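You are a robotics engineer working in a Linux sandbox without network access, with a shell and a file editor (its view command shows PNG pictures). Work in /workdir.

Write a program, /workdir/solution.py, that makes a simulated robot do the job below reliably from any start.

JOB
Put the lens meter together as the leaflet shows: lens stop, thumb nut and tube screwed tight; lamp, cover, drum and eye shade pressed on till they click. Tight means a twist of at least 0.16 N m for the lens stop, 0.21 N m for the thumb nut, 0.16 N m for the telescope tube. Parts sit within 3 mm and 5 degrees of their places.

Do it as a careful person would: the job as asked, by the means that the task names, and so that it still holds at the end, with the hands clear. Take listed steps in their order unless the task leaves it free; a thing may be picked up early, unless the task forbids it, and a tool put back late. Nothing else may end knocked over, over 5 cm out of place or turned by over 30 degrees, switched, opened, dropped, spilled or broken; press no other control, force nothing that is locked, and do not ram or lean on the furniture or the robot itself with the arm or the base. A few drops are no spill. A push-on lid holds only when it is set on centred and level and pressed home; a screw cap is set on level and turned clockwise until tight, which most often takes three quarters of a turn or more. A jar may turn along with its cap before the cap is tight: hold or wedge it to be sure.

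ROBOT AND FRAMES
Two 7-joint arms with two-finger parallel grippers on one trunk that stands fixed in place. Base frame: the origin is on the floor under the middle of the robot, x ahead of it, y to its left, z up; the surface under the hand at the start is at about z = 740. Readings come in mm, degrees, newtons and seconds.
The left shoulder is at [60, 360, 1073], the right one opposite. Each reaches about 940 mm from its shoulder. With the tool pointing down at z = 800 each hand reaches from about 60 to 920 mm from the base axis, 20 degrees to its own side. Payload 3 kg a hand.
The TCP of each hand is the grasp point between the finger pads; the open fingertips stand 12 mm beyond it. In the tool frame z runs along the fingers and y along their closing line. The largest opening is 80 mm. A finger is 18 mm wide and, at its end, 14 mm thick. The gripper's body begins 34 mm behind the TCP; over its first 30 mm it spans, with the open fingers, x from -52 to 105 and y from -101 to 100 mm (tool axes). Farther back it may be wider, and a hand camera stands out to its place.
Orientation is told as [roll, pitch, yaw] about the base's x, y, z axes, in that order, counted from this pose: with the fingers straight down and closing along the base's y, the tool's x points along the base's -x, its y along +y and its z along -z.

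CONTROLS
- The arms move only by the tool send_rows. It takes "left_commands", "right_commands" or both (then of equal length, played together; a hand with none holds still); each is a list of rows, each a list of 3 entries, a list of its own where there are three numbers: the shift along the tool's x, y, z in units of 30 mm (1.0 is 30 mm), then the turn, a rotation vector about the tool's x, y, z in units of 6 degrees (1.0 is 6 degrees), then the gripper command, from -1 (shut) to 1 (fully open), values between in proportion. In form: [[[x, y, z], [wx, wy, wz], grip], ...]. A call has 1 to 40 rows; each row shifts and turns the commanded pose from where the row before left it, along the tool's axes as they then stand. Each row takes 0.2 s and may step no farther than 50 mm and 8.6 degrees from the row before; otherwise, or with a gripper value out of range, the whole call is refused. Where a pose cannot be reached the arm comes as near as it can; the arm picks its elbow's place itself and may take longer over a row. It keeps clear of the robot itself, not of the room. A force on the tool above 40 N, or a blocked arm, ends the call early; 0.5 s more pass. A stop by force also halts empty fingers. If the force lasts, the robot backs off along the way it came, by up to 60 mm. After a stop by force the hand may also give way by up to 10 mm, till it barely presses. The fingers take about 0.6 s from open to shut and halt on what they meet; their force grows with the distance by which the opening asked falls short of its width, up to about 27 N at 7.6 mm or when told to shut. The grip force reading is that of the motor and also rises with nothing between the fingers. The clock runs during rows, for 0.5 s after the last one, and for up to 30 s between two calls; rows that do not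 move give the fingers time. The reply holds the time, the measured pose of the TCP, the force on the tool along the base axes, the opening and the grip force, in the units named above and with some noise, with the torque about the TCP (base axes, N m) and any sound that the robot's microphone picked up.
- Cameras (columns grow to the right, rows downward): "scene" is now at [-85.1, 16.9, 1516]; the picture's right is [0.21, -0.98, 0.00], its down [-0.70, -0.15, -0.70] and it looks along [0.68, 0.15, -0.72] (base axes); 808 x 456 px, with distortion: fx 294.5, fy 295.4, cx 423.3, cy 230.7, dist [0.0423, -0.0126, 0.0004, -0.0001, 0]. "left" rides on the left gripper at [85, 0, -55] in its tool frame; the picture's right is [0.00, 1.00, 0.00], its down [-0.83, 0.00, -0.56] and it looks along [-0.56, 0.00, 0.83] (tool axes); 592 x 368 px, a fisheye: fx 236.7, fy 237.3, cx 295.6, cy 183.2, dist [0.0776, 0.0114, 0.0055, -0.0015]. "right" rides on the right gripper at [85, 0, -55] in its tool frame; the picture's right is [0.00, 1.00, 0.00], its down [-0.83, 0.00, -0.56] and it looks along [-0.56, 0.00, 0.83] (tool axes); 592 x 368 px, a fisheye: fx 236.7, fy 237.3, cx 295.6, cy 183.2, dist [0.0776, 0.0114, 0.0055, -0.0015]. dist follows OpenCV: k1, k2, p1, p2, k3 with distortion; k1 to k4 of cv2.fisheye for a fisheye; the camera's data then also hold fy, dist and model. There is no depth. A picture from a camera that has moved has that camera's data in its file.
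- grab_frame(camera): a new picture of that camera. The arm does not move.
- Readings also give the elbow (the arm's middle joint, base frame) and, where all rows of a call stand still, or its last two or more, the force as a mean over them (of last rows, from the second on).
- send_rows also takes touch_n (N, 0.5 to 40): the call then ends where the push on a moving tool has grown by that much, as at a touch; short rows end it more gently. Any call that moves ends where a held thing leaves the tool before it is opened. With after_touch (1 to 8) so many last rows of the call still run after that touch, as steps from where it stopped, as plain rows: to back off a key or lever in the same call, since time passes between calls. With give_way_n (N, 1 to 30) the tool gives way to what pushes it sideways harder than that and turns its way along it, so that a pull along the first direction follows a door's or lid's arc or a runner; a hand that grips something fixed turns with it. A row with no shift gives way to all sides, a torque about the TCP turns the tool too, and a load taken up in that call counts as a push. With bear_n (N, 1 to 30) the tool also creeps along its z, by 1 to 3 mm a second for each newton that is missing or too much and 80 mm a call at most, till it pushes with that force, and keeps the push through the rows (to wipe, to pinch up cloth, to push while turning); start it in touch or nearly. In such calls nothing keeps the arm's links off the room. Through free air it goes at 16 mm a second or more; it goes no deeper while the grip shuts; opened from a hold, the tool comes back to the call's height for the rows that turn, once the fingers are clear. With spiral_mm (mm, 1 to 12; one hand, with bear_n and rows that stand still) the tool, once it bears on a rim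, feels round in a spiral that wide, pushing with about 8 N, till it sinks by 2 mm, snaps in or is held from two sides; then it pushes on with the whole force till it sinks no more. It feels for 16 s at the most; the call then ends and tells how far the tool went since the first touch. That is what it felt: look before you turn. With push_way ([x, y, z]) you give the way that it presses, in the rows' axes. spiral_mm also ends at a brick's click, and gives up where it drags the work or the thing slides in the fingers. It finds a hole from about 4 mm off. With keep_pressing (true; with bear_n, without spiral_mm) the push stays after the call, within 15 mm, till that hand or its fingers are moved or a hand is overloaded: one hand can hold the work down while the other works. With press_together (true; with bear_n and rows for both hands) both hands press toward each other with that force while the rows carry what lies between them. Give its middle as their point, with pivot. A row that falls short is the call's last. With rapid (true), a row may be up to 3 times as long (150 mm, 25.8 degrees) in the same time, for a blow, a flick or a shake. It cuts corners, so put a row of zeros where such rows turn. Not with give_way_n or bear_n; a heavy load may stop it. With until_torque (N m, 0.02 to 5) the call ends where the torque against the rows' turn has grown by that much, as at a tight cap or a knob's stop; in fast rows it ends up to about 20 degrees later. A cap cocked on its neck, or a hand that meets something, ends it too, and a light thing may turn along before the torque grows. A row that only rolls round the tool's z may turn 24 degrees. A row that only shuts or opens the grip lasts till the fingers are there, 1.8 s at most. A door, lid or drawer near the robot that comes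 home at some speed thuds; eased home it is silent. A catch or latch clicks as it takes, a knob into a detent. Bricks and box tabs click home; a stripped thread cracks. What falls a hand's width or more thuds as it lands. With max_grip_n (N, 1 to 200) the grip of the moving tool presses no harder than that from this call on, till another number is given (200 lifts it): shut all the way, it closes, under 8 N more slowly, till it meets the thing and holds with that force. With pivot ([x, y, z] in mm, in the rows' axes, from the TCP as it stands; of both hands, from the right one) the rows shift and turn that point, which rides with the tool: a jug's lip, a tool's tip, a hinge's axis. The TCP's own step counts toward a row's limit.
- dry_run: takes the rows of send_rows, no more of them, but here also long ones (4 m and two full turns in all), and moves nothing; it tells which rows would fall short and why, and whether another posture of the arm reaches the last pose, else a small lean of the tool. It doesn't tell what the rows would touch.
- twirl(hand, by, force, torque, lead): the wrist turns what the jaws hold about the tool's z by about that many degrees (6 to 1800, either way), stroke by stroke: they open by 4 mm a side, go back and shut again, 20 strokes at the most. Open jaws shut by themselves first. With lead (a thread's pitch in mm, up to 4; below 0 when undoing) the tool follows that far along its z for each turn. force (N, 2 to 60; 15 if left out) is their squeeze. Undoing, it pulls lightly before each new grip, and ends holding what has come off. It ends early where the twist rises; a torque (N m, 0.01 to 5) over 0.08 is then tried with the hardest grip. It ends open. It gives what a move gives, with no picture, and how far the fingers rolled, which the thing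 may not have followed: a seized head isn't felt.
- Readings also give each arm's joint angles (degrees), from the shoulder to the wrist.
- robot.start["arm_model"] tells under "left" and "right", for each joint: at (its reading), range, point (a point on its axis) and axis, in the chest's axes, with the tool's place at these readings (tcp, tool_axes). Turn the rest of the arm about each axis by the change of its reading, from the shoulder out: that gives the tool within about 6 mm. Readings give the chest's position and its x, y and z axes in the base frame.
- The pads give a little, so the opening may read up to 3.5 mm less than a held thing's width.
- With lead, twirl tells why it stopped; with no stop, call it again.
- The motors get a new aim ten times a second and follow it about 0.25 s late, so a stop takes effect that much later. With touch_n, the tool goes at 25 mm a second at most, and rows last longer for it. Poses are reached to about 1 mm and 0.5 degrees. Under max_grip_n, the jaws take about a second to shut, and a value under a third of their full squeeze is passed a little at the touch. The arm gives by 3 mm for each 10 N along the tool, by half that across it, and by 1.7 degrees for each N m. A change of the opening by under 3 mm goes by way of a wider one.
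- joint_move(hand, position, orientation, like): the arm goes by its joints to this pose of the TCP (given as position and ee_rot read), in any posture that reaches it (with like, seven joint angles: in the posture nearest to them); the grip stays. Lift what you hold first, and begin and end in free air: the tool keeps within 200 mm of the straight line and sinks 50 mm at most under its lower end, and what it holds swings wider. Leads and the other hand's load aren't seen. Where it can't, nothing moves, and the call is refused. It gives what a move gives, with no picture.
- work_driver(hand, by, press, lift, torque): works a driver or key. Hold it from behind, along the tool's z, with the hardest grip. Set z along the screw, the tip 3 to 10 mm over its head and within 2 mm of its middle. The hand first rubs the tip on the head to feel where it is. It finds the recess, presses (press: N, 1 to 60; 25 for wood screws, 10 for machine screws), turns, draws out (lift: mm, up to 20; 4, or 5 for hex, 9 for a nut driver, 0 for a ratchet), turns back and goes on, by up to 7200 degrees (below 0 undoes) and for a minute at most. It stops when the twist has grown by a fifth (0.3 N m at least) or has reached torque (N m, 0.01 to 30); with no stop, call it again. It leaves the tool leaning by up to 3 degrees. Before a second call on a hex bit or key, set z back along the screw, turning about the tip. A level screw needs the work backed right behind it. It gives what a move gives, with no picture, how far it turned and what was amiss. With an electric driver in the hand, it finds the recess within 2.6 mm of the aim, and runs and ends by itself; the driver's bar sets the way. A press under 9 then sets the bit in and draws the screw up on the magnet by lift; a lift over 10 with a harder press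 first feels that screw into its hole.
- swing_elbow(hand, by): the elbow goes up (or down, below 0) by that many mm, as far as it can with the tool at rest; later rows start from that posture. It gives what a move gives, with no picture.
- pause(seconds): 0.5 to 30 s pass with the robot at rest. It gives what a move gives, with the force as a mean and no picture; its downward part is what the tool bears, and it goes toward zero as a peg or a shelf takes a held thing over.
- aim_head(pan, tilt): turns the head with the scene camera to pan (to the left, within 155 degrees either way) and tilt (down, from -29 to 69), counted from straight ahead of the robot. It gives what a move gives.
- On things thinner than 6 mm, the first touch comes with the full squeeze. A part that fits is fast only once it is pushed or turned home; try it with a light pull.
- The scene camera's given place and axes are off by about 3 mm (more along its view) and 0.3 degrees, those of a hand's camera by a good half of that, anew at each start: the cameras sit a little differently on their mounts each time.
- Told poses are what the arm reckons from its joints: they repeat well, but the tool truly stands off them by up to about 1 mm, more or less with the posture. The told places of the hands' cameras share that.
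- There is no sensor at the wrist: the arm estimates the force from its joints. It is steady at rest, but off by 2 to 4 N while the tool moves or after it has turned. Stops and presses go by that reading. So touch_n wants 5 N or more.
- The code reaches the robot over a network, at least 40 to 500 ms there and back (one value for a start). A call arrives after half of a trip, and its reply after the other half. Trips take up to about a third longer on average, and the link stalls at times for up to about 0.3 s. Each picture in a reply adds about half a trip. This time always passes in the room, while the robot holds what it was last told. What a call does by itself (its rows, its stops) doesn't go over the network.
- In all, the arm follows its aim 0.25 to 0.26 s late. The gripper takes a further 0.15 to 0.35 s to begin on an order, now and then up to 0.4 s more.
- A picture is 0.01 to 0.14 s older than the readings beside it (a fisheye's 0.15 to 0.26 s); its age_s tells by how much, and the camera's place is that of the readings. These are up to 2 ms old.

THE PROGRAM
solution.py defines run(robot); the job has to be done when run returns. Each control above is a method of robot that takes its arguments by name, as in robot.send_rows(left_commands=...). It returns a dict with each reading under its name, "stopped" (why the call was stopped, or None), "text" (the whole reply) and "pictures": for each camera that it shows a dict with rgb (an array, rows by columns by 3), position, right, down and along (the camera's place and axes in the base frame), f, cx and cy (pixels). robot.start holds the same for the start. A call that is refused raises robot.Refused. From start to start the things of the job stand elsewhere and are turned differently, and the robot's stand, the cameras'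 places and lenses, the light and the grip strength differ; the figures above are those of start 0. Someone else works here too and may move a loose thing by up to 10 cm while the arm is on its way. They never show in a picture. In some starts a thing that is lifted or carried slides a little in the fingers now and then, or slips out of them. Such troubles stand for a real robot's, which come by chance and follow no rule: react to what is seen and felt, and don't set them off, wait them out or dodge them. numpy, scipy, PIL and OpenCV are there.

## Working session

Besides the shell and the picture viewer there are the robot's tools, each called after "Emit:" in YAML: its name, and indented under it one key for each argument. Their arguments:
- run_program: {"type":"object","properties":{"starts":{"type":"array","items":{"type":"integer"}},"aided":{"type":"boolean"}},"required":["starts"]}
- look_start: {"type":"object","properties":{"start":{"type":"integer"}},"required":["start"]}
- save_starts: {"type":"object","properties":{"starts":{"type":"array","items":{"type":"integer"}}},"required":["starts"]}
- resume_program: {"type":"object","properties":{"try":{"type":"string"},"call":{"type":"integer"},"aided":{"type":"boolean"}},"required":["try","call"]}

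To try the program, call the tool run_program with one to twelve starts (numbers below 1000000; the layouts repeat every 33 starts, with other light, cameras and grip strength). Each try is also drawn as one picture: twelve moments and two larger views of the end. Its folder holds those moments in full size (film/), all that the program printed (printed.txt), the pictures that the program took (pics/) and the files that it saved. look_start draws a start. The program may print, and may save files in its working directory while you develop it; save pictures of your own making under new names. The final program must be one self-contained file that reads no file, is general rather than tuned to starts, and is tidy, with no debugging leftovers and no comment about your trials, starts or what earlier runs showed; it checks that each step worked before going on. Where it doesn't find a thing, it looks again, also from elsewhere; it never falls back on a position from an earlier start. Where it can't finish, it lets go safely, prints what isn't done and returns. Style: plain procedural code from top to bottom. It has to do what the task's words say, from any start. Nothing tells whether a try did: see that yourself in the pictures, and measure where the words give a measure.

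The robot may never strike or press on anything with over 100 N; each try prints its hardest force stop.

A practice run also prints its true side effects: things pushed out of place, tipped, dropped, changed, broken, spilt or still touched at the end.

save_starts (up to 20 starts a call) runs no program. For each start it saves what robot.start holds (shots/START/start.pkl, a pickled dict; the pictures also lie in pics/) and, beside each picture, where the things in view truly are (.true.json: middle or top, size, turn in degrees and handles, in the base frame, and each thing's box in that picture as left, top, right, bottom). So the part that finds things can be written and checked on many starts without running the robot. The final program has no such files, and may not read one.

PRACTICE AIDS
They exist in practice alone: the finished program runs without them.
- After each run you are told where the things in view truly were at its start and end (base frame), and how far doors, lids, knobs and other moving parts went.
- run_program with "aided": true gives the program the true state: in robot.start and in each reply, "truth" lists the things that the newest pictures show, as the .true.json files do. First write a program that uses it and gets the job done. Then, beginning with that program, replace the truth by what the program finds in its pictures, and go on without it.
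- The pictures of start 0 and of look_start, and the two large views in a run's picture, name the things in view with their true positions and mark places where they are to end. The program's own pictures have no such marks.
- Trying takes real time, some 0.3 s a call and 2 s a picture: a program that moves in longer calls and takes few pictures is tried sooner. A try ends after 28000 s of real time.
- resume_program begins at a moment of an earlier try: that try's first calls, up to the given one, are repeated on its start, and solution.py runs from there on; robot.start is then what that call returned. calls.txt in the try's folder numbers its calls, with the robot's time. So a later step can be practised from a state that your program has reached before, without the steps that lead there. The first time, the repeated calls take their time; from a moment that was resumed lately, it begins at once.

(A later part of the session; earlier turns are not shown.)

Emit:
run_program:
  starts: [33,34,38,39,40,41,42,43,46,48,49,51]

```text
start 33: the program ran to its end; ended at 1163 s after 689 calls; force stops 0; side effects: none; picture: runs/023_start33/film.png
truly, at the start (base frame, mm): meter base middle [733.0, 152.0, 823.0], turned -86.0 degrees; battery middle [831.0, 274.0, 764.0], turned 104.0 degrees; battery middle [522.0, 260.0, 764.0], turned 116.0 degrees; axis wheel middle [655.0, 454.0, 746.0], turned 101.0 degrees; marker pad middle [583.0, 125.0, 747.0], turned -143.0 degrees; lens table middle [912.0, 356.0, 749.0], turned 20.0 degrees; marker arm middle [580.0, 14.0, 750.0], turned -55.0 degrees; marker pin middle [691.0, -26.0, 753.0], turned 165.0 degrees; marker pin middle [645.0, 10.0, 753.0], turned 149.0 degrees; marker pin middle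 [761.0, 361.0, 753.0], turned 177.0 degrees; telescope bridge middle [713.0, -105.0, 753.0], turned 86.0 degrees; eyepiece middle [740.0, -15.0, 756.0], turned 162.0 degrees; battery cover middle [724.0, 279.0, 751.0], turned -11.0 degrees; target lamp middle [891.0, 475.0, 752.0], turned 133.0 degrees; lens stop middle [579.0, 187.0, 762.0], turned -115.0 degrees; power drum middle [705.0, 378.0, 750.0], turned 167.0 degrees
truly, at the end (base frame, mm): meter base middle [733.0, 152.0, 823.0], turned -86.0 degrees; axis wheel middle [727.0, 152.0, 786.0], turned 75.0 degrees; marker pad middle [695.0, 92.0, 787.0], turned -86.0 degrees; lens table middle [763.0, 154.0, 837.0], turned -86.0 degrees; marker arm middle [709.0, 92.0, 821.0], turned -86.0 degrees; marker pin middle [676.0, 90.0, 823.0], turned 118.0 degrees; marker pin middle [695.0, 92.0, 824.0], turned 123.0 degrees; marker pin middle [714.0, 93.0, 824.0], turned -179.0 degrees; telescope bridge middle [767.0, 155.0, 878.0], turned -86.0 degrees; eyepiece middle [726.0, 152.0, 913.0], turned 86.0 degrees; battery cover middle [661.0, 190.0, 792.0], turned 94.0 degrees; lens stop middle [726.0, 151.0, 815.0], turned -112.0 degrees; power drum middle [718.0, 205.0, 790.0], turned 111.0 degrees; thumb nut middle [804.0, 157.0, 898.0], turned -176.0 degrees; telescope tube middle [726.0, 152.0, 889.0], turned -46.0 degrees; eye shade middle [726.0, 152.0, 931.0], turned 86.0 degrees
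Setback: the arm is not where it was.
All done.

start 34: the program ran to its end; ended at 1243 s after 644 calls; force stops 0; side effects: none; picture: runs/023_start34/film.png
truly, at the start (base frame, mm): meter base middle [666.0, -43.0, 823.0], turned 7.0 degrees; battery middle [526.0, 63.0, 764.0], turned 158.0 degrees; battery middle [549.0, 16.0, 764.0], turned -114.0 degrees; axis wheel middle [785.0, 194.0, 746.0], turned -68.0 degrees; marker pad middle [601.0, 109.0, 747.0], turned 154.0 degrees; lens table middle [741.0, 330.0, 749.0], turned -175.0 degrees; marker arm middle [505.0, -100.0, 750.0], turned 98.0 degrees; marker pin middle [706.0, 263.0, 753.0], turned -70.0 degrees; marker pin middle [684.0, 132.0, 753.0], turned -171.0 degrees; marker pin middle [716.0, 106.0, 753.0], turned 36.0 degrees; telescope bridge middle [624.0, -334.0, 753.0], turned -2.0 degrees; eyepiece middle [509.0, -161.0, 756.0], turned 129.0 degrees; battery cover middle [509.0, -47.0, 751.0], turned 2.0 degrees; target lamp middle [574.0, 355.0, 752.0], turned 41.0 degrees; lens stop middle [582.0, 231.0, 762.0], turned -71.0 degrees; power drum middle [638.0, 190.0, 750.0], turned 98.0 degrees
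truly, at the end (base frame, mm): meter base middle [666.0, -41.0, 823.0], turned 6.0 degrees; axis wheel middle [667.0, -48.0, 786.0], turned -52.0 degrees; marker pad middle [728.0, -76.0, 787.0], turned 6.0 degrees; lens table middle [663.0, -11.0, 837.0], turned -174.0 degrees; marker arm middle [727.0, -63.0, 821.0], turned 6.0 degrees; marker pin middle [726.0, -58.0, 824.0], turned -139.0 degrees; marker pin middle [728.0, -77.0, 824.0], turned 144.0 degrees; marker pin middle [730.0, -95.0, 823.0], turned 87.0 degrees; telescope bridge middle [663.0, -8.0, 878.0], turned 6.0 degrees; eyepiece middle [667.0, -49.0, 913.0], turned 134.0 degrees; battery cover middle [631.0, -114.0, 792.0], turned 6.0 degrees; lens stop middle [667.0, -48.0, 815.0], turned -25.0 degrees; power drum middle [614.0, -58.0, 790.0], turned 135.0 degrees; thumb nut middle [658.0, 29.0, 898.0], turned -143.0 degrees; telescope tube middle [667.0, -49.0, 889.0], turned 156.0 degrees; eye shade middle [667.0, -49.0, 931.0], turned -49.0 degrees
All done.

start 38: the program ran to its end; ended at 1468 s after 756 calls; force stops 0; side effects: none; picture: runs/023_start38/film.png
truly, at the start (base frame, mm): meter base middle [635.0, -72.0, 823.0], turned -83.0 degrees; battery middle [418.0, 99.0, 764.0], turned 8.0 degrees; battery middle [632.0, 193.0, 764.0], turned 135.0 degrees; axis wheel middle [738.0, 97.0, 746.0], turned -99.0 degrees; marker pad middle [823.0, 118.0, 747.0], turned 149.0 degrees; lens table middle [562.0, 55.0, 749.0], turned 180.0 degrees; marker arm middle [589.0, -196.0, 750.0], turned -96.0 degrees; marker pin middle [547.0, 225.0, 753.0], turned 76.0 degrees; marker pin middle [648.0, 74.0, 753.0], turned -135.0 degrees; marker pin middle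 [612.0, 291.0, 753.0], turned -86.0 degrees; telescope bridge middle [549.0, -271.0, 753.0], turned -87.0 degrees; eyepiece middle [448.0, -267.0, 756.0], turned 69.0 degrees; battery cover middle [475.0, -44.0, 751.0], turned -172.0 degrees; target lamp middle [505.0, 11.0, 752.0], turned -144.0 degrees; lens stop middle [639.0, 245.0, 762.0], turned 160.0 degrees; power drum middle [575.0, 133.0, 750.0], turned 168.0 degrees
truly, at the end (base frame, mm): meter base middle [635.0, -72.0, 823.0], turned -83.0 degrees; axis wheel middle [629.0, -73.0, 786.0], turned -51.0 degrees; marker pad middle [601.0, -134.0, 787.0], turned 97.0 degrees; lens table middle [665.0, -69.0, 837.0], turned 97.0 degrees; marker arm middle [614.0, -133.0, 821.0], turned -83.0 degrees; marker pin middle [619.0, -132.0, 824.0], turned 35.0 degrees; marker pin middle [582.0, -136.0, 823.0], turned -58.0 degrees; marker pin middle [601.0, -134.0, 824.0], turned -69.0 degrees; telescope bridge middle [668.0, -69.0, 878.0], turned -84.0 degrees; eyepiece middle [628.0, -73.0, 913.0], turned 85.0 degrees; battery cover middle [562.0, -37.0, 792.0], turned 97.0 degrees; lens stop middle [628.0, -73.0, 815.0], turned 137.0 degrees; power drum middle [618.0, -20.0, 790.0], turned -116.0 degrees; thumb nut middle [706.0, -64.0, 898.0], turned -132.0 degrees; telescope tube middle [628.0, -73.0, 889.0], turned 81.0 degrees; eye shade middle [628.0, -73.0, 931.0], turned -81.0 degrees
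Setback: the cover is not where it was.
All done.

start 39: the program ran to its end; ended at 1276 s after 765 calls; force stops 3, the hardest at 40 N; side effects: none; picture: runs/023_start39/film.png
truly, at the start (base frame, mm): meter base middle [616.0, -343.0, 823.0], turned 91.0 degrees; battery middle [602.0, -79.0, 764.0], turned 174.0 degrees; battery middle [698.0, -224.0, 764.0], turned 174.0 degrees; axis wheel middle [760.0, -187.0, 746.0], turned -173.0 degrees; marker pad middle [778.0, -12.0, 747.0], turned 69.0 degrees; lens table middle [535.0, -85.0, 749.0], turned 66.0 degrees; marker arm middle [464.0, -418.0, 750.0], turned -146.0 degrees; marker pin middle [521.0, -231.0, 753.0], turned 140.0 degrees; marker pin middle [487.0, -308.0, 753.0], turned 13.0 degrees; marker pin middle [618.0, -132.0, 753.0], turned -121.0 degrees; telescope bridge middle [607.0, -587.0, 753.0], turned 177.0 degrees; eyepiece middle [613.0, -697.0, 756.0], turned 140.0 degrees; battery cover middle [569.0, -208.0, 751.0], turned -113.0 degrees; target lamp middle [709.0, -49.0, 752.0], turned -89.0 degrees; lens stop middle [607.0, -21.0, 762.0], turned -79.0 degrees; power drum middle [635.0, -189.0, 750.0], turned -111.0 degrees
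truly, at the end (base frame, mm): meter base middle [610.0, -343.0, 823.0], turned 88.0 degrees; battery middle [678.0, -400.0, 772.0], turned 152.0 degrees; battery middle [678.0, -378.0, 772.0], turned -118.0 degrees; axis wheel middle [617.0, -343.0, 786.0], turned 35.0 degrees; marker pad middle [654.0, -287.0, 787.0], turned -92.0 degrees; lens table middle [580.0, -342.0, 837.0], turned -92.0 degrees; marker arm middle [640.0, -286.0, 821.0], turned 88.0 degrees; marker pin middle [654.0, -287.0, 824.0], turned -150.0 degrees; marker pin middle [674.0, -287.0, 823.0], turned 123.0 degrees; marker pin middle [635.0, -286.0, 824.0], turned 141.0 degrees; telescope bridge middle [577.0, -342.0, 878.0], turned 87.0 degrees; eyepiece middle [617.0, -343.0, 913.0], turned 168.0 degrees; battery cover middle [677.0, -389.0, 792.0], turned -92.0 degrees; target lamp middle [617.0, -343.0, 805.0], turned 50.0 degrees; lens stop middle [617.0, -343.0, 815.0], turned -80.0 degrees; power drum middle [619.0, -397.0, 790.0], turned 137.0 degrees
All done.

start 40: the program ran to its end; ended at 1353 s after 771 calls; force stops 0; side effects: none; picture: runs/023_start40/film.png
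truly, at the start (base frame, mm): meter base middle [603.0, 62.0, 823.0], turned -91.0 degrees; battery middle [759.0, 166.0, 764.0], turned -75.0 degrees; battery middle [612.0, 212.0, 764.0], turned -171.0 degrees; axis wheel middle [563.0, 328.0, 746.0], turned -103.0 degrees; marker pad middle [655.0, -66.0, 747.0], turned -64.0 degrees; lens table middle [759.0, 292.0, 749.0], turned 6.0 degrees; marker arm middle [476.0, -298.0, 750.0], turned 76.0 degrees; marker pin middle [681.0, 241.0, 753.0], turned 13.0 degrees; marker pin middle [589.0, 253.0, 753.0], turned 47.0 degrees; marker pin middle [653.0, 346.0, 753.0], turned -140.0 degrees; telescope bridge middle [536.0, -159.0, 753.0], turned -70.0 degrees; eyepiece middle [431.0, -177.0, 756.0], turned -91.0 degrees; battery cover middle [763.0, 349.0, 751.0], turned 24.0 degrees; target lamp middle [456.0, 54.0, 752.0], turned 149.0 degrees; lens stop middle [700.0, 200.0, 762.0], turned 18.0 degrees; power drum middle [533.0, 181.0, 750.0], turned -119.0 degrees
truly, at the end (base frame, mm): meter base middle [604.0, 63.0, 823.0], turned -92.0 degrees; axis wheel middle [598.0, 63.0, 786.0], turned -126.0 degrees; marker pad middle [561.0, 7.0, 787.0], turned -92.0 degrees; lens table middle [635.0, 62.0, 837.0], turned -92.0 degrees; marker arm middle [574.0, 6.0, 821.0], turned -92.0 degrees; marker pin middle [580.0, 6.0, 824.0], turned 8.0 degrees; marker pin middle [542.0, 7.0, 823.0], turned 64.0 degrees; marker pin middle [561.0, 7.0, 824.0], turned -148.0 degrees; telescope bridge middle [637.0, 62.0, 878.0], turned -92.0 degrees; eyepiece middle [597.0, 63.0, 913.0], turned -83.0 degrees; battery cover middle [537.0, 108.0, 792.0], turned -92.0 degrees; lens stop middle [597.0, 63.0, 815.0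], turned 56.0 degrees; power drum middle [595.0, 117.0, 790.0], turned -141.0 degrees; thumb nut middle [675.0, 60.0, 898.0], turned 82.0 degrees; telescope tube middle [597.0, 63.0, 889.0], turned 41.0 degrees; eye shade middle [597.0, 63.0, 931.0], turned -49.0 degrees
Setback: the table is not where it was.
All done.

start 41: the program ran to its end; ended at 1280 s after 743 calls; force stops 1, the hardest at 40 N; side effects: none; picture: runs/023_start41/film.png
truly, at the start (base frame, mm): meter base middle [659.0, -4.0, 823.0], turned -88.0 degrees; battery middle [579.0, 232.0, 764.0], turned 123.0 degrees; battery middle [484.0, 277.0, 764.0], turned -67.0 degrees; axis wheel middle [507.0, -34.0, 746.0], turned -166.0 degrees; marker pad middle [819.0, 81.0, 747.0], turned -104.0 degrees; lens table middle [788.0, 302.0, 749.0], turned -159.0 degrees; marker arm middle [744.0, -377.0, 750.0], turned -35.0 degrees; marker pin middle [765.0, 148.0, 753.0], turned 108.0 degrees; marker pin middle [707.0, 112.0, 753.0], turned -125.0 degrees; marker pin middle [703.0, -175.0, 753.0], turned -16.0 degrees; telescope bridge middle [553.0, -215.0, 753.0], turned -132.0 degrees; eyepiece middle [593.0, -364.0, 756.0], turned 105.0 degrees; battery cover middle [579.0, 138.0, 751.0], turned -90.0 degrees; target lamp middle [611.0, 191.0, 752.0], turned 61.0 degrees; lens stop middle [519.0, 46.0, 762.0], turned 7.0 degrees; power drum middle [684.0, 164.0, 750.0], turned -150.0 degrees
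truly, at the end (base frame, mm): meter base middle [660.0, -4.0, 823.0], turned -91.0 degrees; axis wheel middle [654.0, -4.0, 786.0], turned 114.0 degrees; marker pad middle [618.0, -61.0, 787.0], turned -91.0 degrees; lens table middle [691.0, -5.0, 837.0], turned 89.0 degrees; marker arm middle [632.0, -62.0, 821.0], turned -91.0 degrees; marker pin middle [618.0, -61.0, 824.0], turned 100.0 degrees; marker pin middle [599.0, -61.0, 823.0], turned 54.0 degrees; marker pin middle [637.0, -61.0, 824.0], turned -12.0 degrees; telescope bridge middle [694.0, -4.0, 878.0], turned -91.0 degrees; eyepiece middle [653.0, -4.0, 913.0], turned 133.0 degrees; battery cover middle [592.0, 40.0, 792.0], turned -90.0 degrees; lens stop middle [653.0, -4.0, 815.0], turned 7.0 degrees; power drum middle [650.0, 50.0, 790.0], turned -161.0 degrees; thumb nut middle [731.0, -5.0, 898.0], turned 155.0 degrees; telescope tube middle [653.0, -4.0, 889.0], turned 130.0 degrees; eye shade middle [653.0, -4.0, 931.0], turned 1.0 degrees
Setback: the arm is not where it was.
All done.

start 42: the program ran to its end; ended at 1474 s after 805 calls; force stops 0; side effects: none; picture: runs/023_start42/film.png
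truly, at the start (base frame, mm): meter base middle [788.0, -17.0, 823.0], turned -87.0 degrees; battery middle [930.0, 258.0, 764.0], turned -127.0 degrees; battery middle [662.0, 278.0, 764.0], turned -35.0 degrees; axis wheel middle [779.0, 246.0, 746.0], turned 82.0 degrees; marker pad middle [816.0, 126.0, 747.0], turned -84.0 degrees; lens table middle [628.0, 338.0, 749.0], turned 2.0 degrees; marker arm middle [592.0, 30.0, 750.0], turned 151.0 degrees; marker pin middle [786.0, 86.0, 753.0], turned -30.0 degrees; marker pin middle [705.0, 87.0, 753.0], turned 123.0 degrees; marker pin middle [689.0, 191.0, 753.0], turned 100.0 degrees; telescope bridge middle [711.0, -225.0, 753.0], turned 96.0 degrees; eyepiece middle [598.0, -306.0, 756.0], turned 167.0 degrees; battery cover middle [634.0, -108.0, 751.0], turned 162.0 degrees; target lamp middle [648.0, 53.0, 752.0], turned 79.0 degrees; lens stop middle [738.0, 165.0, 762.0], turned 127.0 degrees; power drum middle [885.0, 118.0, 750.0], turned -100.0 degrees
truly, at the end (base frame, mm): meter base middle [791.0, -17.0, 823.0], turned -90.0 degrees; axis wheel middle [785.0, -17.0, 786.0], turned 161.0 degrees; marker pad middle [750.0, -75.0, 787.0], turned -90.0 degrees; lens table middle [821.0, -17.0, 837.0], turned -90.0 degrees; marker arm middle [763.0, -75.0, 821.0], turned -90.0 degrees; marker pin middle [731.0, -75.0, 823.0], turned 71.0 degrees; marker pin middle [768.0, -74.0, 824.0], turned 57.0 degrees; marker pin middle [749.0, -74.0, 824.0], turned 111.0 degrees; telescope bridge middle [824.0, -17.0, 878.0], turned -90.0 degrees; eyepiece middle [784.0, -17.0, 913.0], turned -117.0 degrees; battery cover middle [722.0, 26.0, 792.0], turned -90.0 degrees; lens stop middle [784.0,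 -17.0, 815.0], turned 127.0 degrees; power drum middle [780.0, 37.0, 790.0], turned -110.0 degrees; thumb nut middle [862.0, -17.0, 898.0], turned 82.0 degrees; telescope tube middle [784.0, -17.0, 889.0], turned 80.0 degrees; eye shade middle [784.0, -17.0, 931.0], turned 167.0 degrees
Setback: the eyepiece is not where it was.
All done.

start 43: the program ran to its end; ended at 1248 s after 716 calls; force stops 0; side effects: none; picture: runs/023_start43/film.png
truly, at the start (base frame, mm): meter base middle [714.0, 90.0, 823.0], turned -90.0 degrees; battery middle [614.0, 420.0, 764.0], turned 105.0 degrees; battery middle [916.0, 304.0, 764.0], turned -92.0 degrees; axis wheel middle [669.0, 341.0, 746.0], turned -94.0 degrees; marker pad middle [816.0, 276.0, 747.0], turned 145.0 degrees; lens table middle [896.0, 396.0, 749.0], turned -149.0 degrees; marker arm middle [619.0, -44.0, 750.0], turned 100.0 degrees; marker pin middle [763.0, 212.0, 753.0], turned 122.0 degrees; marker pin middle [736.0, 317.0, 753.0], turned 107.0 degrees; marker pin middle [617.0, 356.0, 753.0], turned -59.0 degrees; telescope bridge middle [559.0, 95.0, 753.0], turned -167.0 degrees; eyepiece middle [659.0, -178.0, 756.0], turned 175.0 degrees; battery cover middle [639.0, 208.0, 751.0], turned 180.0 degrees; target lamp middle [791.0, 339.0, 752.0], turned -129.0 degrees; lens stop middle [854.0, 189.0, 762.0], turned 96.0 degrees; power drum middle [705.0, -20.0, 750.0], turned 107.0 degrees
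truly, at the end (base frame, mm): meter base middle [715.0, 90.0, 823.0], turned -91.0 degrees; axis wheel middle [708.0, 91.0, 786.0], turned -54.0 degrees; marker pad middle [672.0, 33.0, 787.0], turned -90.0 degrees; lens table middle [745.0, 91.0, 837.0], turned 89.0 degrees; marker arm middle [686.0, 33.0, 821.0], turned -91.0 degrees; marker pin middle [653.0, 34.0, 823.0], turned -128.0 degrees; marker pin middle [672.0, 34.0, 824.0], turned 93.0 degrees; marker pin middle [691.0, 33.0, 824.0], turned -59.0 degrees; telescope bridge middle [749.0, 90.0, 878.0], turned -91.0 degrees; eyepiece middle [708.0, 90.0, 913.0], turned -167.0 degrees; battery cover middle [646.0, 134.0, 792.0], turned -91.0 degrees; lens stop middle [708.0, 91.0, 815.0], turned 146.0 degrees; power drum middle [704.0, 145.0, 790.0], turned -25.0 degrees; thumb nut middle [786.0, 90.0, 898.0], turned 122.0 degrees; telescope tube middle [708.0, 90.0, 889.0], turned 161.0 degrees; eye shade middle [708.0, 90.0, 931.0], turned -77.0 degrees
Setback: the arm is not where it was.
All done.

start 46: the program ran to its end; ended at 1096 s after 659 calls; force stops 0; side effects: none; picture: runs/023_start46/film.png
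truly, at the start (base frame, mm): meter base middle [654.0, 55.0, 823.0], turned -92.0 degrees; battery middle [646.0, 418.0, 764.0], turned -71.0 degrees; battery middle [647.0, 359.0, 764.0], turned -118.0 degrees; axis wheel middle [623.0, 292.0, 746.0], turned -160.0 degrees; marker pad middle [887.0, 286.0, 747.0], turned 121.0 degrees; lens table middle [768.0, 425.0, 749.0], turned -39.0 degrees; marker arm middle [489.0, 59.0, 750.0], turned -14.0 degrees; marker pin middle [511.0, -18.0, 753.0], turned 100.0 degrees; marker pin middle [638.0, -61.0, 753.0], turned -160.0 degrees; marker pin middle [559.0, 385.0, 753.0], turned 28.0 degrees; telescope bridge middle [575.0, -140.0, 753.0], turned -76.0 degrees; eyepiece middle [680.0, -135.0, 756.0], turned 161.0 degrees; battery cover middle [500.0, 146.0, 751.0], turned -17.0 degrees; target lamp middle [573.0, 182.0, 752.0], turned 25.0 degrees; lens stop middle [696.0, 223.0, 762.0], turned 65.0 degrees; power drum middle [795.0, 274.0, 750.0], turned -179.0 degrees
truly, at the end (base frame, mm): meter base middle [654.0, 55.0, 823.0], turned -92.0 degrees; axis wheel middle [646.0, 55.0, 786.0], turned -72.0 degrees; marker pad middle [609.0, -2.0, 787.0], turned 88.0 degrees; lens table middle [684.0, 54.0, 837.0], turned 88.0 degrees; marker arm middle [624.0, -2.0, 821.0], turned -92.0 degrees; marker pin middle [629.0, -2.0, 824.0], turned 50.0 degrees; marker pin middle [591.0, -1.0, 823.0], turned 117.0 degrees; marker pin middle [610.0, -1.0, 824.0], turned 27.0 degrees; telescope bridge middle [687.0, 55.0, 878.0], turned -93.0 degrees; eyepiece middle [647.0, 56.0, 913.0], turned -172.0 degrees; battery cover middle [586.0, 100.0, 792.0], turned -92.0 degrees; lens stop middle [647.0, 55.0,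 815.0], turned 82.0 degrees; power drum middle [645.0, 109.0, 790.0], turned 137.0 degrees; thumb nut middle [725.0, 52.0, 898.0], turned 108.0 degrees; telescope tube middle [647.0, 56.0, 889.0], turned 21.0 degrees; eye shade middle [647.0, 56.0, 931.0], turned 4.0 degrees
Setback: the drum is not where it was.
All done.

start 48: the program ran to its end; ended at 1219 s after 640 calls; force stops 1, the hardest at 40 N; side effects: none; picture: runs/023_start48/film.png
truly, at the start (base frame, mm): meter base middle [640.0, -113.0, 823.0], turned -91.0 degrees; battery middle [701.0, 123.0, 764.0], turned 50.0 degrees; battery middle [544.0, 216.0, 764.0], turned 127.0 degrees; axis wheel middle [764.0, 38.0, 746.0], turned -8.0 degrees; marker pad middle [499.0, -53.0, 747.0], turned 59.0 degrees; lens table middle [811.0, 153.0, 749.0], turned -159.0 degrees; marker arm middle [704.0, -378.0, 750.0], turned -95.0 degrees; marker pin middle [632.0, 6.0, 753.0], turned 126.0 degrees; marker pin middle [585.0, 236.0, 753.0], turned -154.0 degrees; marker pin middle [689.0, 186.0, 753.0], turned -91.0 degrees; telescope bridge middle [616.0, -474.0, 753.0], turned 11.0 degrees; eyepiece middle [493.0, -428.0, 756.0], turned -94.0 degrees; battery cover middle [622.0, 50.0, 751.0], turned -171.0 degrees; target lamp middle [650.0, 171.0, 752.0], turned -176.0 degrees; lens stop middle [578.0, 167.0, 762.0], turned -18.0 degrees; power drum middle [695.0, -282.0, 750.0], turned 134.0 degrees
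truly, at the end (base frame, mm): meter base middle [640.0, -113.0, 823.0], turned -93.0 degrees; axis wheel middle [634.0, -112.0, 786.0], turned 19.0 degrees; marker pad middle [596.0, -168.0, 787.0], turned 87.0 degrees; lens table middle [671.0, -115.0, 837.0], turned 88.0 degrees; marker arm middle [610.0, -169.0, 821.0], turned -93.0 degrees; marker pin middle [577.0, -168.0, 823.0], turned -154.0 degrees; marker pin middle [596.0, -168.0, 824.0], turned -148.0 degrees; marker pin middle [615.0, -169.0, 824.0], turned -94.0 degrees; telescope bridge middle [673.0, -114.0, 878.0], turned -93.0 degrees; eyepiece middle [633.0, -113.0, 913.0], turned -56.0 degrees; battery cover middle [574.0, -66.0, 792.0], turned -93.0 degrees; lens stop middle [633.0, -112.0, 815.0], turned -41.0 degrees; power drum middle [632.0, -58.0, 790.0], turned -89.0 degrees; thumb nut middle [711.0, -116.0, 898.0], turned 133.0 degrees; telescope tube middle [633.0, -112.0, 889.0], turned -172.0 degrees; eye shade middle [633.0, -113.0, 931.0], turned 130.0 degrees
All done.

start 49: the program ran to its end; ended at 1056 s after 655 calls; force stops 0; side effects: none; picture: runs/023_start49/film.png
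truly, at the start (base frame, mm): meter base middle [675.0, -24.0, 823.0], turned -84.0 degrees; battery middle [568.0, 88.0, 764.0], turned -100.0 degrees; battery middle [594.0, 183.0, 764.0], turned -99.0 degrees; axis wheel middle [669.0, 330.0, 746.0], turned -163.0 degrees; marker pad middle [682.0, 169.0, 747.0], turned -90.0 degrees; lens table middle [621.0, 269.0, 749.0], turned 174.0 degrees; marker arm middle [736.0, -173.0, 750.0], turned -46.0 degrees; marker pin middle [519.0, 59.0, 753.0], turned -162.0 degrees; marker pin middle [492.0, -50.0, 753.0], turned 64.0 degrees; marker pin middle [813.0, 314.0, 753.0], turned 128.0 degrees; telescope bridge middle [528.0, -205.0, 753.0], turned -84.0 degrees; eyepiece middle [742.0, -249.0, 756.0], turned -118.0 degrees; battery cover middle [474.0, 342.0, 751.0], turned 121.0 degrees; target lamp middle [723.0, 231.0, 752.0], turned 82.0 degrees; lens stop middle [530.0, 13.0, 762.0], turned 27.0 degrees; power drum middle [730.0, 120.0, 750.0], turned -77.0 degrees
truly, at the end (base frame, mm): meter base middle [675.0, -23.0, 823.0], turned -85.0 degrees; axis wheel middle [669.0, -24.0, 786.0], turned 123.0 degrees; marker pad middle [639.0, -84.0, 787.0], turned -85.0 degrees; lens table middle [705.0, -20.0, 837.0], turned 96.0 degrees; marker arm middle [653.0, -83.0, 821.0], turned -85.0 degrees; marker pin middle [639.0, -84.0, 824.0], turned -119.0 degrees; marker pin middle [658.0, -82.0, 824.0], turned -50.0 degrees; marker pin middle [620.0, -86.0, 823.0], turned 52.0 degrees; telescope bridge middle [708.0, -20.0, 878.0], turned -85.0 degrees; eyepiece middle [668.0, -24.0, 913.0], turned -103.0 degrees; battery cover middle [603.0, 13.0, 792.0], turned 95.0 degrees; lens stop middle [668.0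, -24.0, 815.0], turned 32.0 degrees; power drum middle [660.0, 30.0, 790.0], turned -72.0 degrees; thumb nut middle [746.0, -17.0, 898.0], turned -118.0 degrees; telescope tube middle [668.0, -23.0, 889.0], turned 94.0 degrees; eye shade middle [668.0, -24.0, 931.0], turned -134.0 degrees
All done.

start 51: the program ran to its end; ended at 1541 s after 775 calls; force stops 0; side effects: none; picture: runs/023_start51/film.png
truly, at the start (base frame, mm): meter base middle [678.0, -22.0, 823.0], turned -87.0 degrees; battery middle [566.0, 212.0, 764.0], turned -29.0 degrees; battery middle [523.0, 66.0, 764.0], turned 110.0 degrees; axis wheel middle [523.0, -32.0, 746.0], turned 65.0 degrees; marker pad middle [658.0, 341.0, 747.0], turned -17.0 degrees; lens table middle [868.0, 229.0, 749.0], turned 147.0 degrees; marker arm middle [664.0, -129.0, 750.0], turned -90.0 degrees; marker pin middle [746.0, 86.0, 753.0], turned 85.0 degrees; marker pin middle [612.0, -163.0, 753.0], turned -131.0 degrees; marker pin middle [574.0, 283.0, 753.0], turned 160.0 degrees; telescope bridge middle [577.0, -236.0, 753.0], turned -90.0 degrees; eyepiece middle [681.0, -183.0, 756.0], turned -7.0 degrees; battery cover middle [610.0, 130.0, 751.0], turned 56.0 degrees; target lamp middle [639.0, 266.0, 752.0], turned 54.0 degrees; lens stop middle [810.0, 113.0, 762.0], turned -7.0 degrees; power drum middle [656.0, 212.0, 750.0], turned -145.0 degrees
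truly, at the end (base frame, mm): meter base middle [680.0, -22.0, 823.0], turned -90.0 degrees; axis wheel middle [674.0, -22.0, 786.0], turned 65.0 degrees; marker pad middle [639.0, -79.0, 787.0], turned -90.0 degrees; lens table middle [710.0, -22.0, 837.0], turned 90.0 degrees; marker arm middle [652.0, -80.0, 821.0], turned -90.0 degrees; marker pin middle [620.0, -80.0, 823.0], turned 168.0 degrees; marker pin middle [639.0, -79.0, 824.0], turned 179.0 degrees; marker pin middle [658.0, -79.0, 824.0], turned 169.0 degrees; telescope bridge middle [713.0, -22.0, 878.0], turned -90.0 degrees; eyepiece middle [673.0, -23.0, 913.0], turned -47.0 degrees; battery cover middle [611.0, 21.0, 792.0], turned 90.0 degrees; lens stop middle [673.0, -22.0, 815.0], turned 24.0 degrees; power drum middle [669.0, 32.0, 790.0], turned 165.0 degrees; thumb nut middle [751.0, -21.0, 898.0], turned -89.0 degrees; telescope tube middle [673.0, -22.0, 889.0], turned -6.0 degrees; eye shade middle [673.0, -23.0, 931.0], turned -30.0 degrees
Setback: the lamp is not where it was.
All done.
```

```bash
cd /workdir; cat > dev/sum.sh <<'E'
#!/bin/sh
# sum.sh RUNPREFIX : short digest per try
for d in /workdir/runs/$1_start*; do echo "== ${d##*start} $(grep -o "heard': '[a-z, ]*" $d/full.txt | cut -c10- | tr '\n' ' ')| $(grep -E '^[a-z]+ #|  tighten' $d/log.txt | awk '/#/{k=$1} /tighten/{if(k!=l)printf "%s: ",k; l=k; printf "%s%s ",$2,($5>0.55?"s":"")}') | g$(grep -o ' g[0-9.]* ' $d/full.txt | tr -d ' g' | sort -n | tail -1)"; awk '/^[a-z]+ #/{k=$1} /SETBACK|passed its limit|blocked|out of reach|Traceback|SLID|spiral \[|  press|tamp/{if(!(k=="tube"&&/spiral/)&&!(k=="shade"&&/tamp/))print "     " k ":" substr($0,1,90)}' $d/log.txt; done
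E
sh dev/sum.sh 023; cat tmp/bg.txt; cat tmp/u5_?.txt | wc -l; grep -hE 'NONE|UNSEEN|Error' tmp/u5_?.txt; echo; grep -hE '\(([3-9][0-9]|2[5-9])\)' tmp/u5_?.txt
```

```text
== 33 snap snap snap snap | stop: 0.76 nut: 0.3 0.45 tube: 0.24 0.68  | g39.8
     lamp:  SLID 1.0 0.43 0.69
     drum:  spiral [-0.4   1.1   1.15]
     arm:SETBACK 293 the arm is not where it was
     nut:  spiral [-0.47  0.14  0.65]
== 34 snap snap snap snap | stop: 0.75 nut: 0.32s 0.54 tube: 0.67  | g33.7
== 38 snap snap snap snap | stop: 0.09 0.29 0.38 nut: 0.23 0.1s 0.12s tube: 0.37s  | g24.0
     cover:SETBACK 101 the cover is not where it was
== 39 snap snap snap snap | stop: 0.48 nut: 0.3s 0.28 0.17s 0.05s tube: 0.64  | g31.7
     lamp:  spiral [-0.89 -0.23  0.13]
     cover:  press [0.08 0.82 0.15]
     stop:  spiral [ 0.28  0.54 -0.82]
     bridge:  spiral [-1.23 -1.14 -0.13]
     nut:    #543 the force on the tool passed its limit at 40 N (the readings are from after the s
     nut:    #606 the force on the tool passed its limit at 40 N (the readings are from after the s
     nut:    #608 the force on the tool passed its limit at 40 N (the readings are from after the s
     nut:  tamp [-0.29  0.07  0.9 ]
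== 40 snap snap snap snap | stop: 0.44 nut: 0.22 0.19s 0.28 0.19 0.25 0.36 tube: 0.43  | g32.8
     battery:  spiral [ 1.92 -0.36  1.52]
     table:SETBACK 240 the table is not where it was
== 41 snap snap snap snap | stop: 0.58 nut: 0.29 0.28s 0.23 0.2s 0.4 tube: 0.63  | g29.6
     battery:    #52 the force on the tool passed its limit at 40 N (the readings are from after the st
     arm:SETBACK 279 the arm is not where it was
== 42 snap snap snap snap | stop: 0.4 nut: -0.12 -0.03s 0.15s tube: 0.42  | g21.9
     pad:  SLID 1.0 0.42 0.6
     arm:  SLID 5.0 0.35 0.79
     eyepiece:SETBACK 722 the eyepiece is not where it was
== 43 snap snap snap snap | stop: 0.52 nut: 0.22 0.22s 0.36 tube: 0.53  | g32.8
     battery:  spiral [ 1.26 -3.43 -0.6 ]
     table:  spiral [ 1.05 -0.82 -0.72]
     arm:SETBACK 301 the arm is not where it was
== 46 snap snap snap snap | stop: 0.46 nut: 0.31 0.38 tube: 0.67  | g36.8
     drum:SETBACK 124 the drum is not where it was
== 48 snap snap snap snap | stop: 0.62 nut: 0.09s 0.36s tube: 0.54  | g37.7
     lamp:  press [0.51 0.47 0.37]
     lamp:  tamp [ 0.68 -0.36  1.71]
     battery:    #79 the force on the tool passed its limit at 40 N (the readings are from after the st
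     pad:  spiral [ 2.21 -0.79 -0.17]
== 49 snap snap snap snap | stop: 0.62 nut: 0.3 0.23s 0.32s tube: 0.56  | g32.8
== 51 snap snap snap snap | stop: 0.54 nut: 0.2s 0.28 0.17 0.16s 0.26s tube: 0.56  | g27.7
     lamp:SETBACK 26 the lamp is not where it was
     cover:  press [-0.7  -0.12 -0.05]
28
20 cover:NONE mat [-65. 163.  20.] base [-180. -107.   20.] up [-0.33  0.04 -0.94] 0 3
26 drum:NONE mat [ 22. 119.  16.] base [-97.  -4.  17.] up [-1.  0.  0.] 0 5
```

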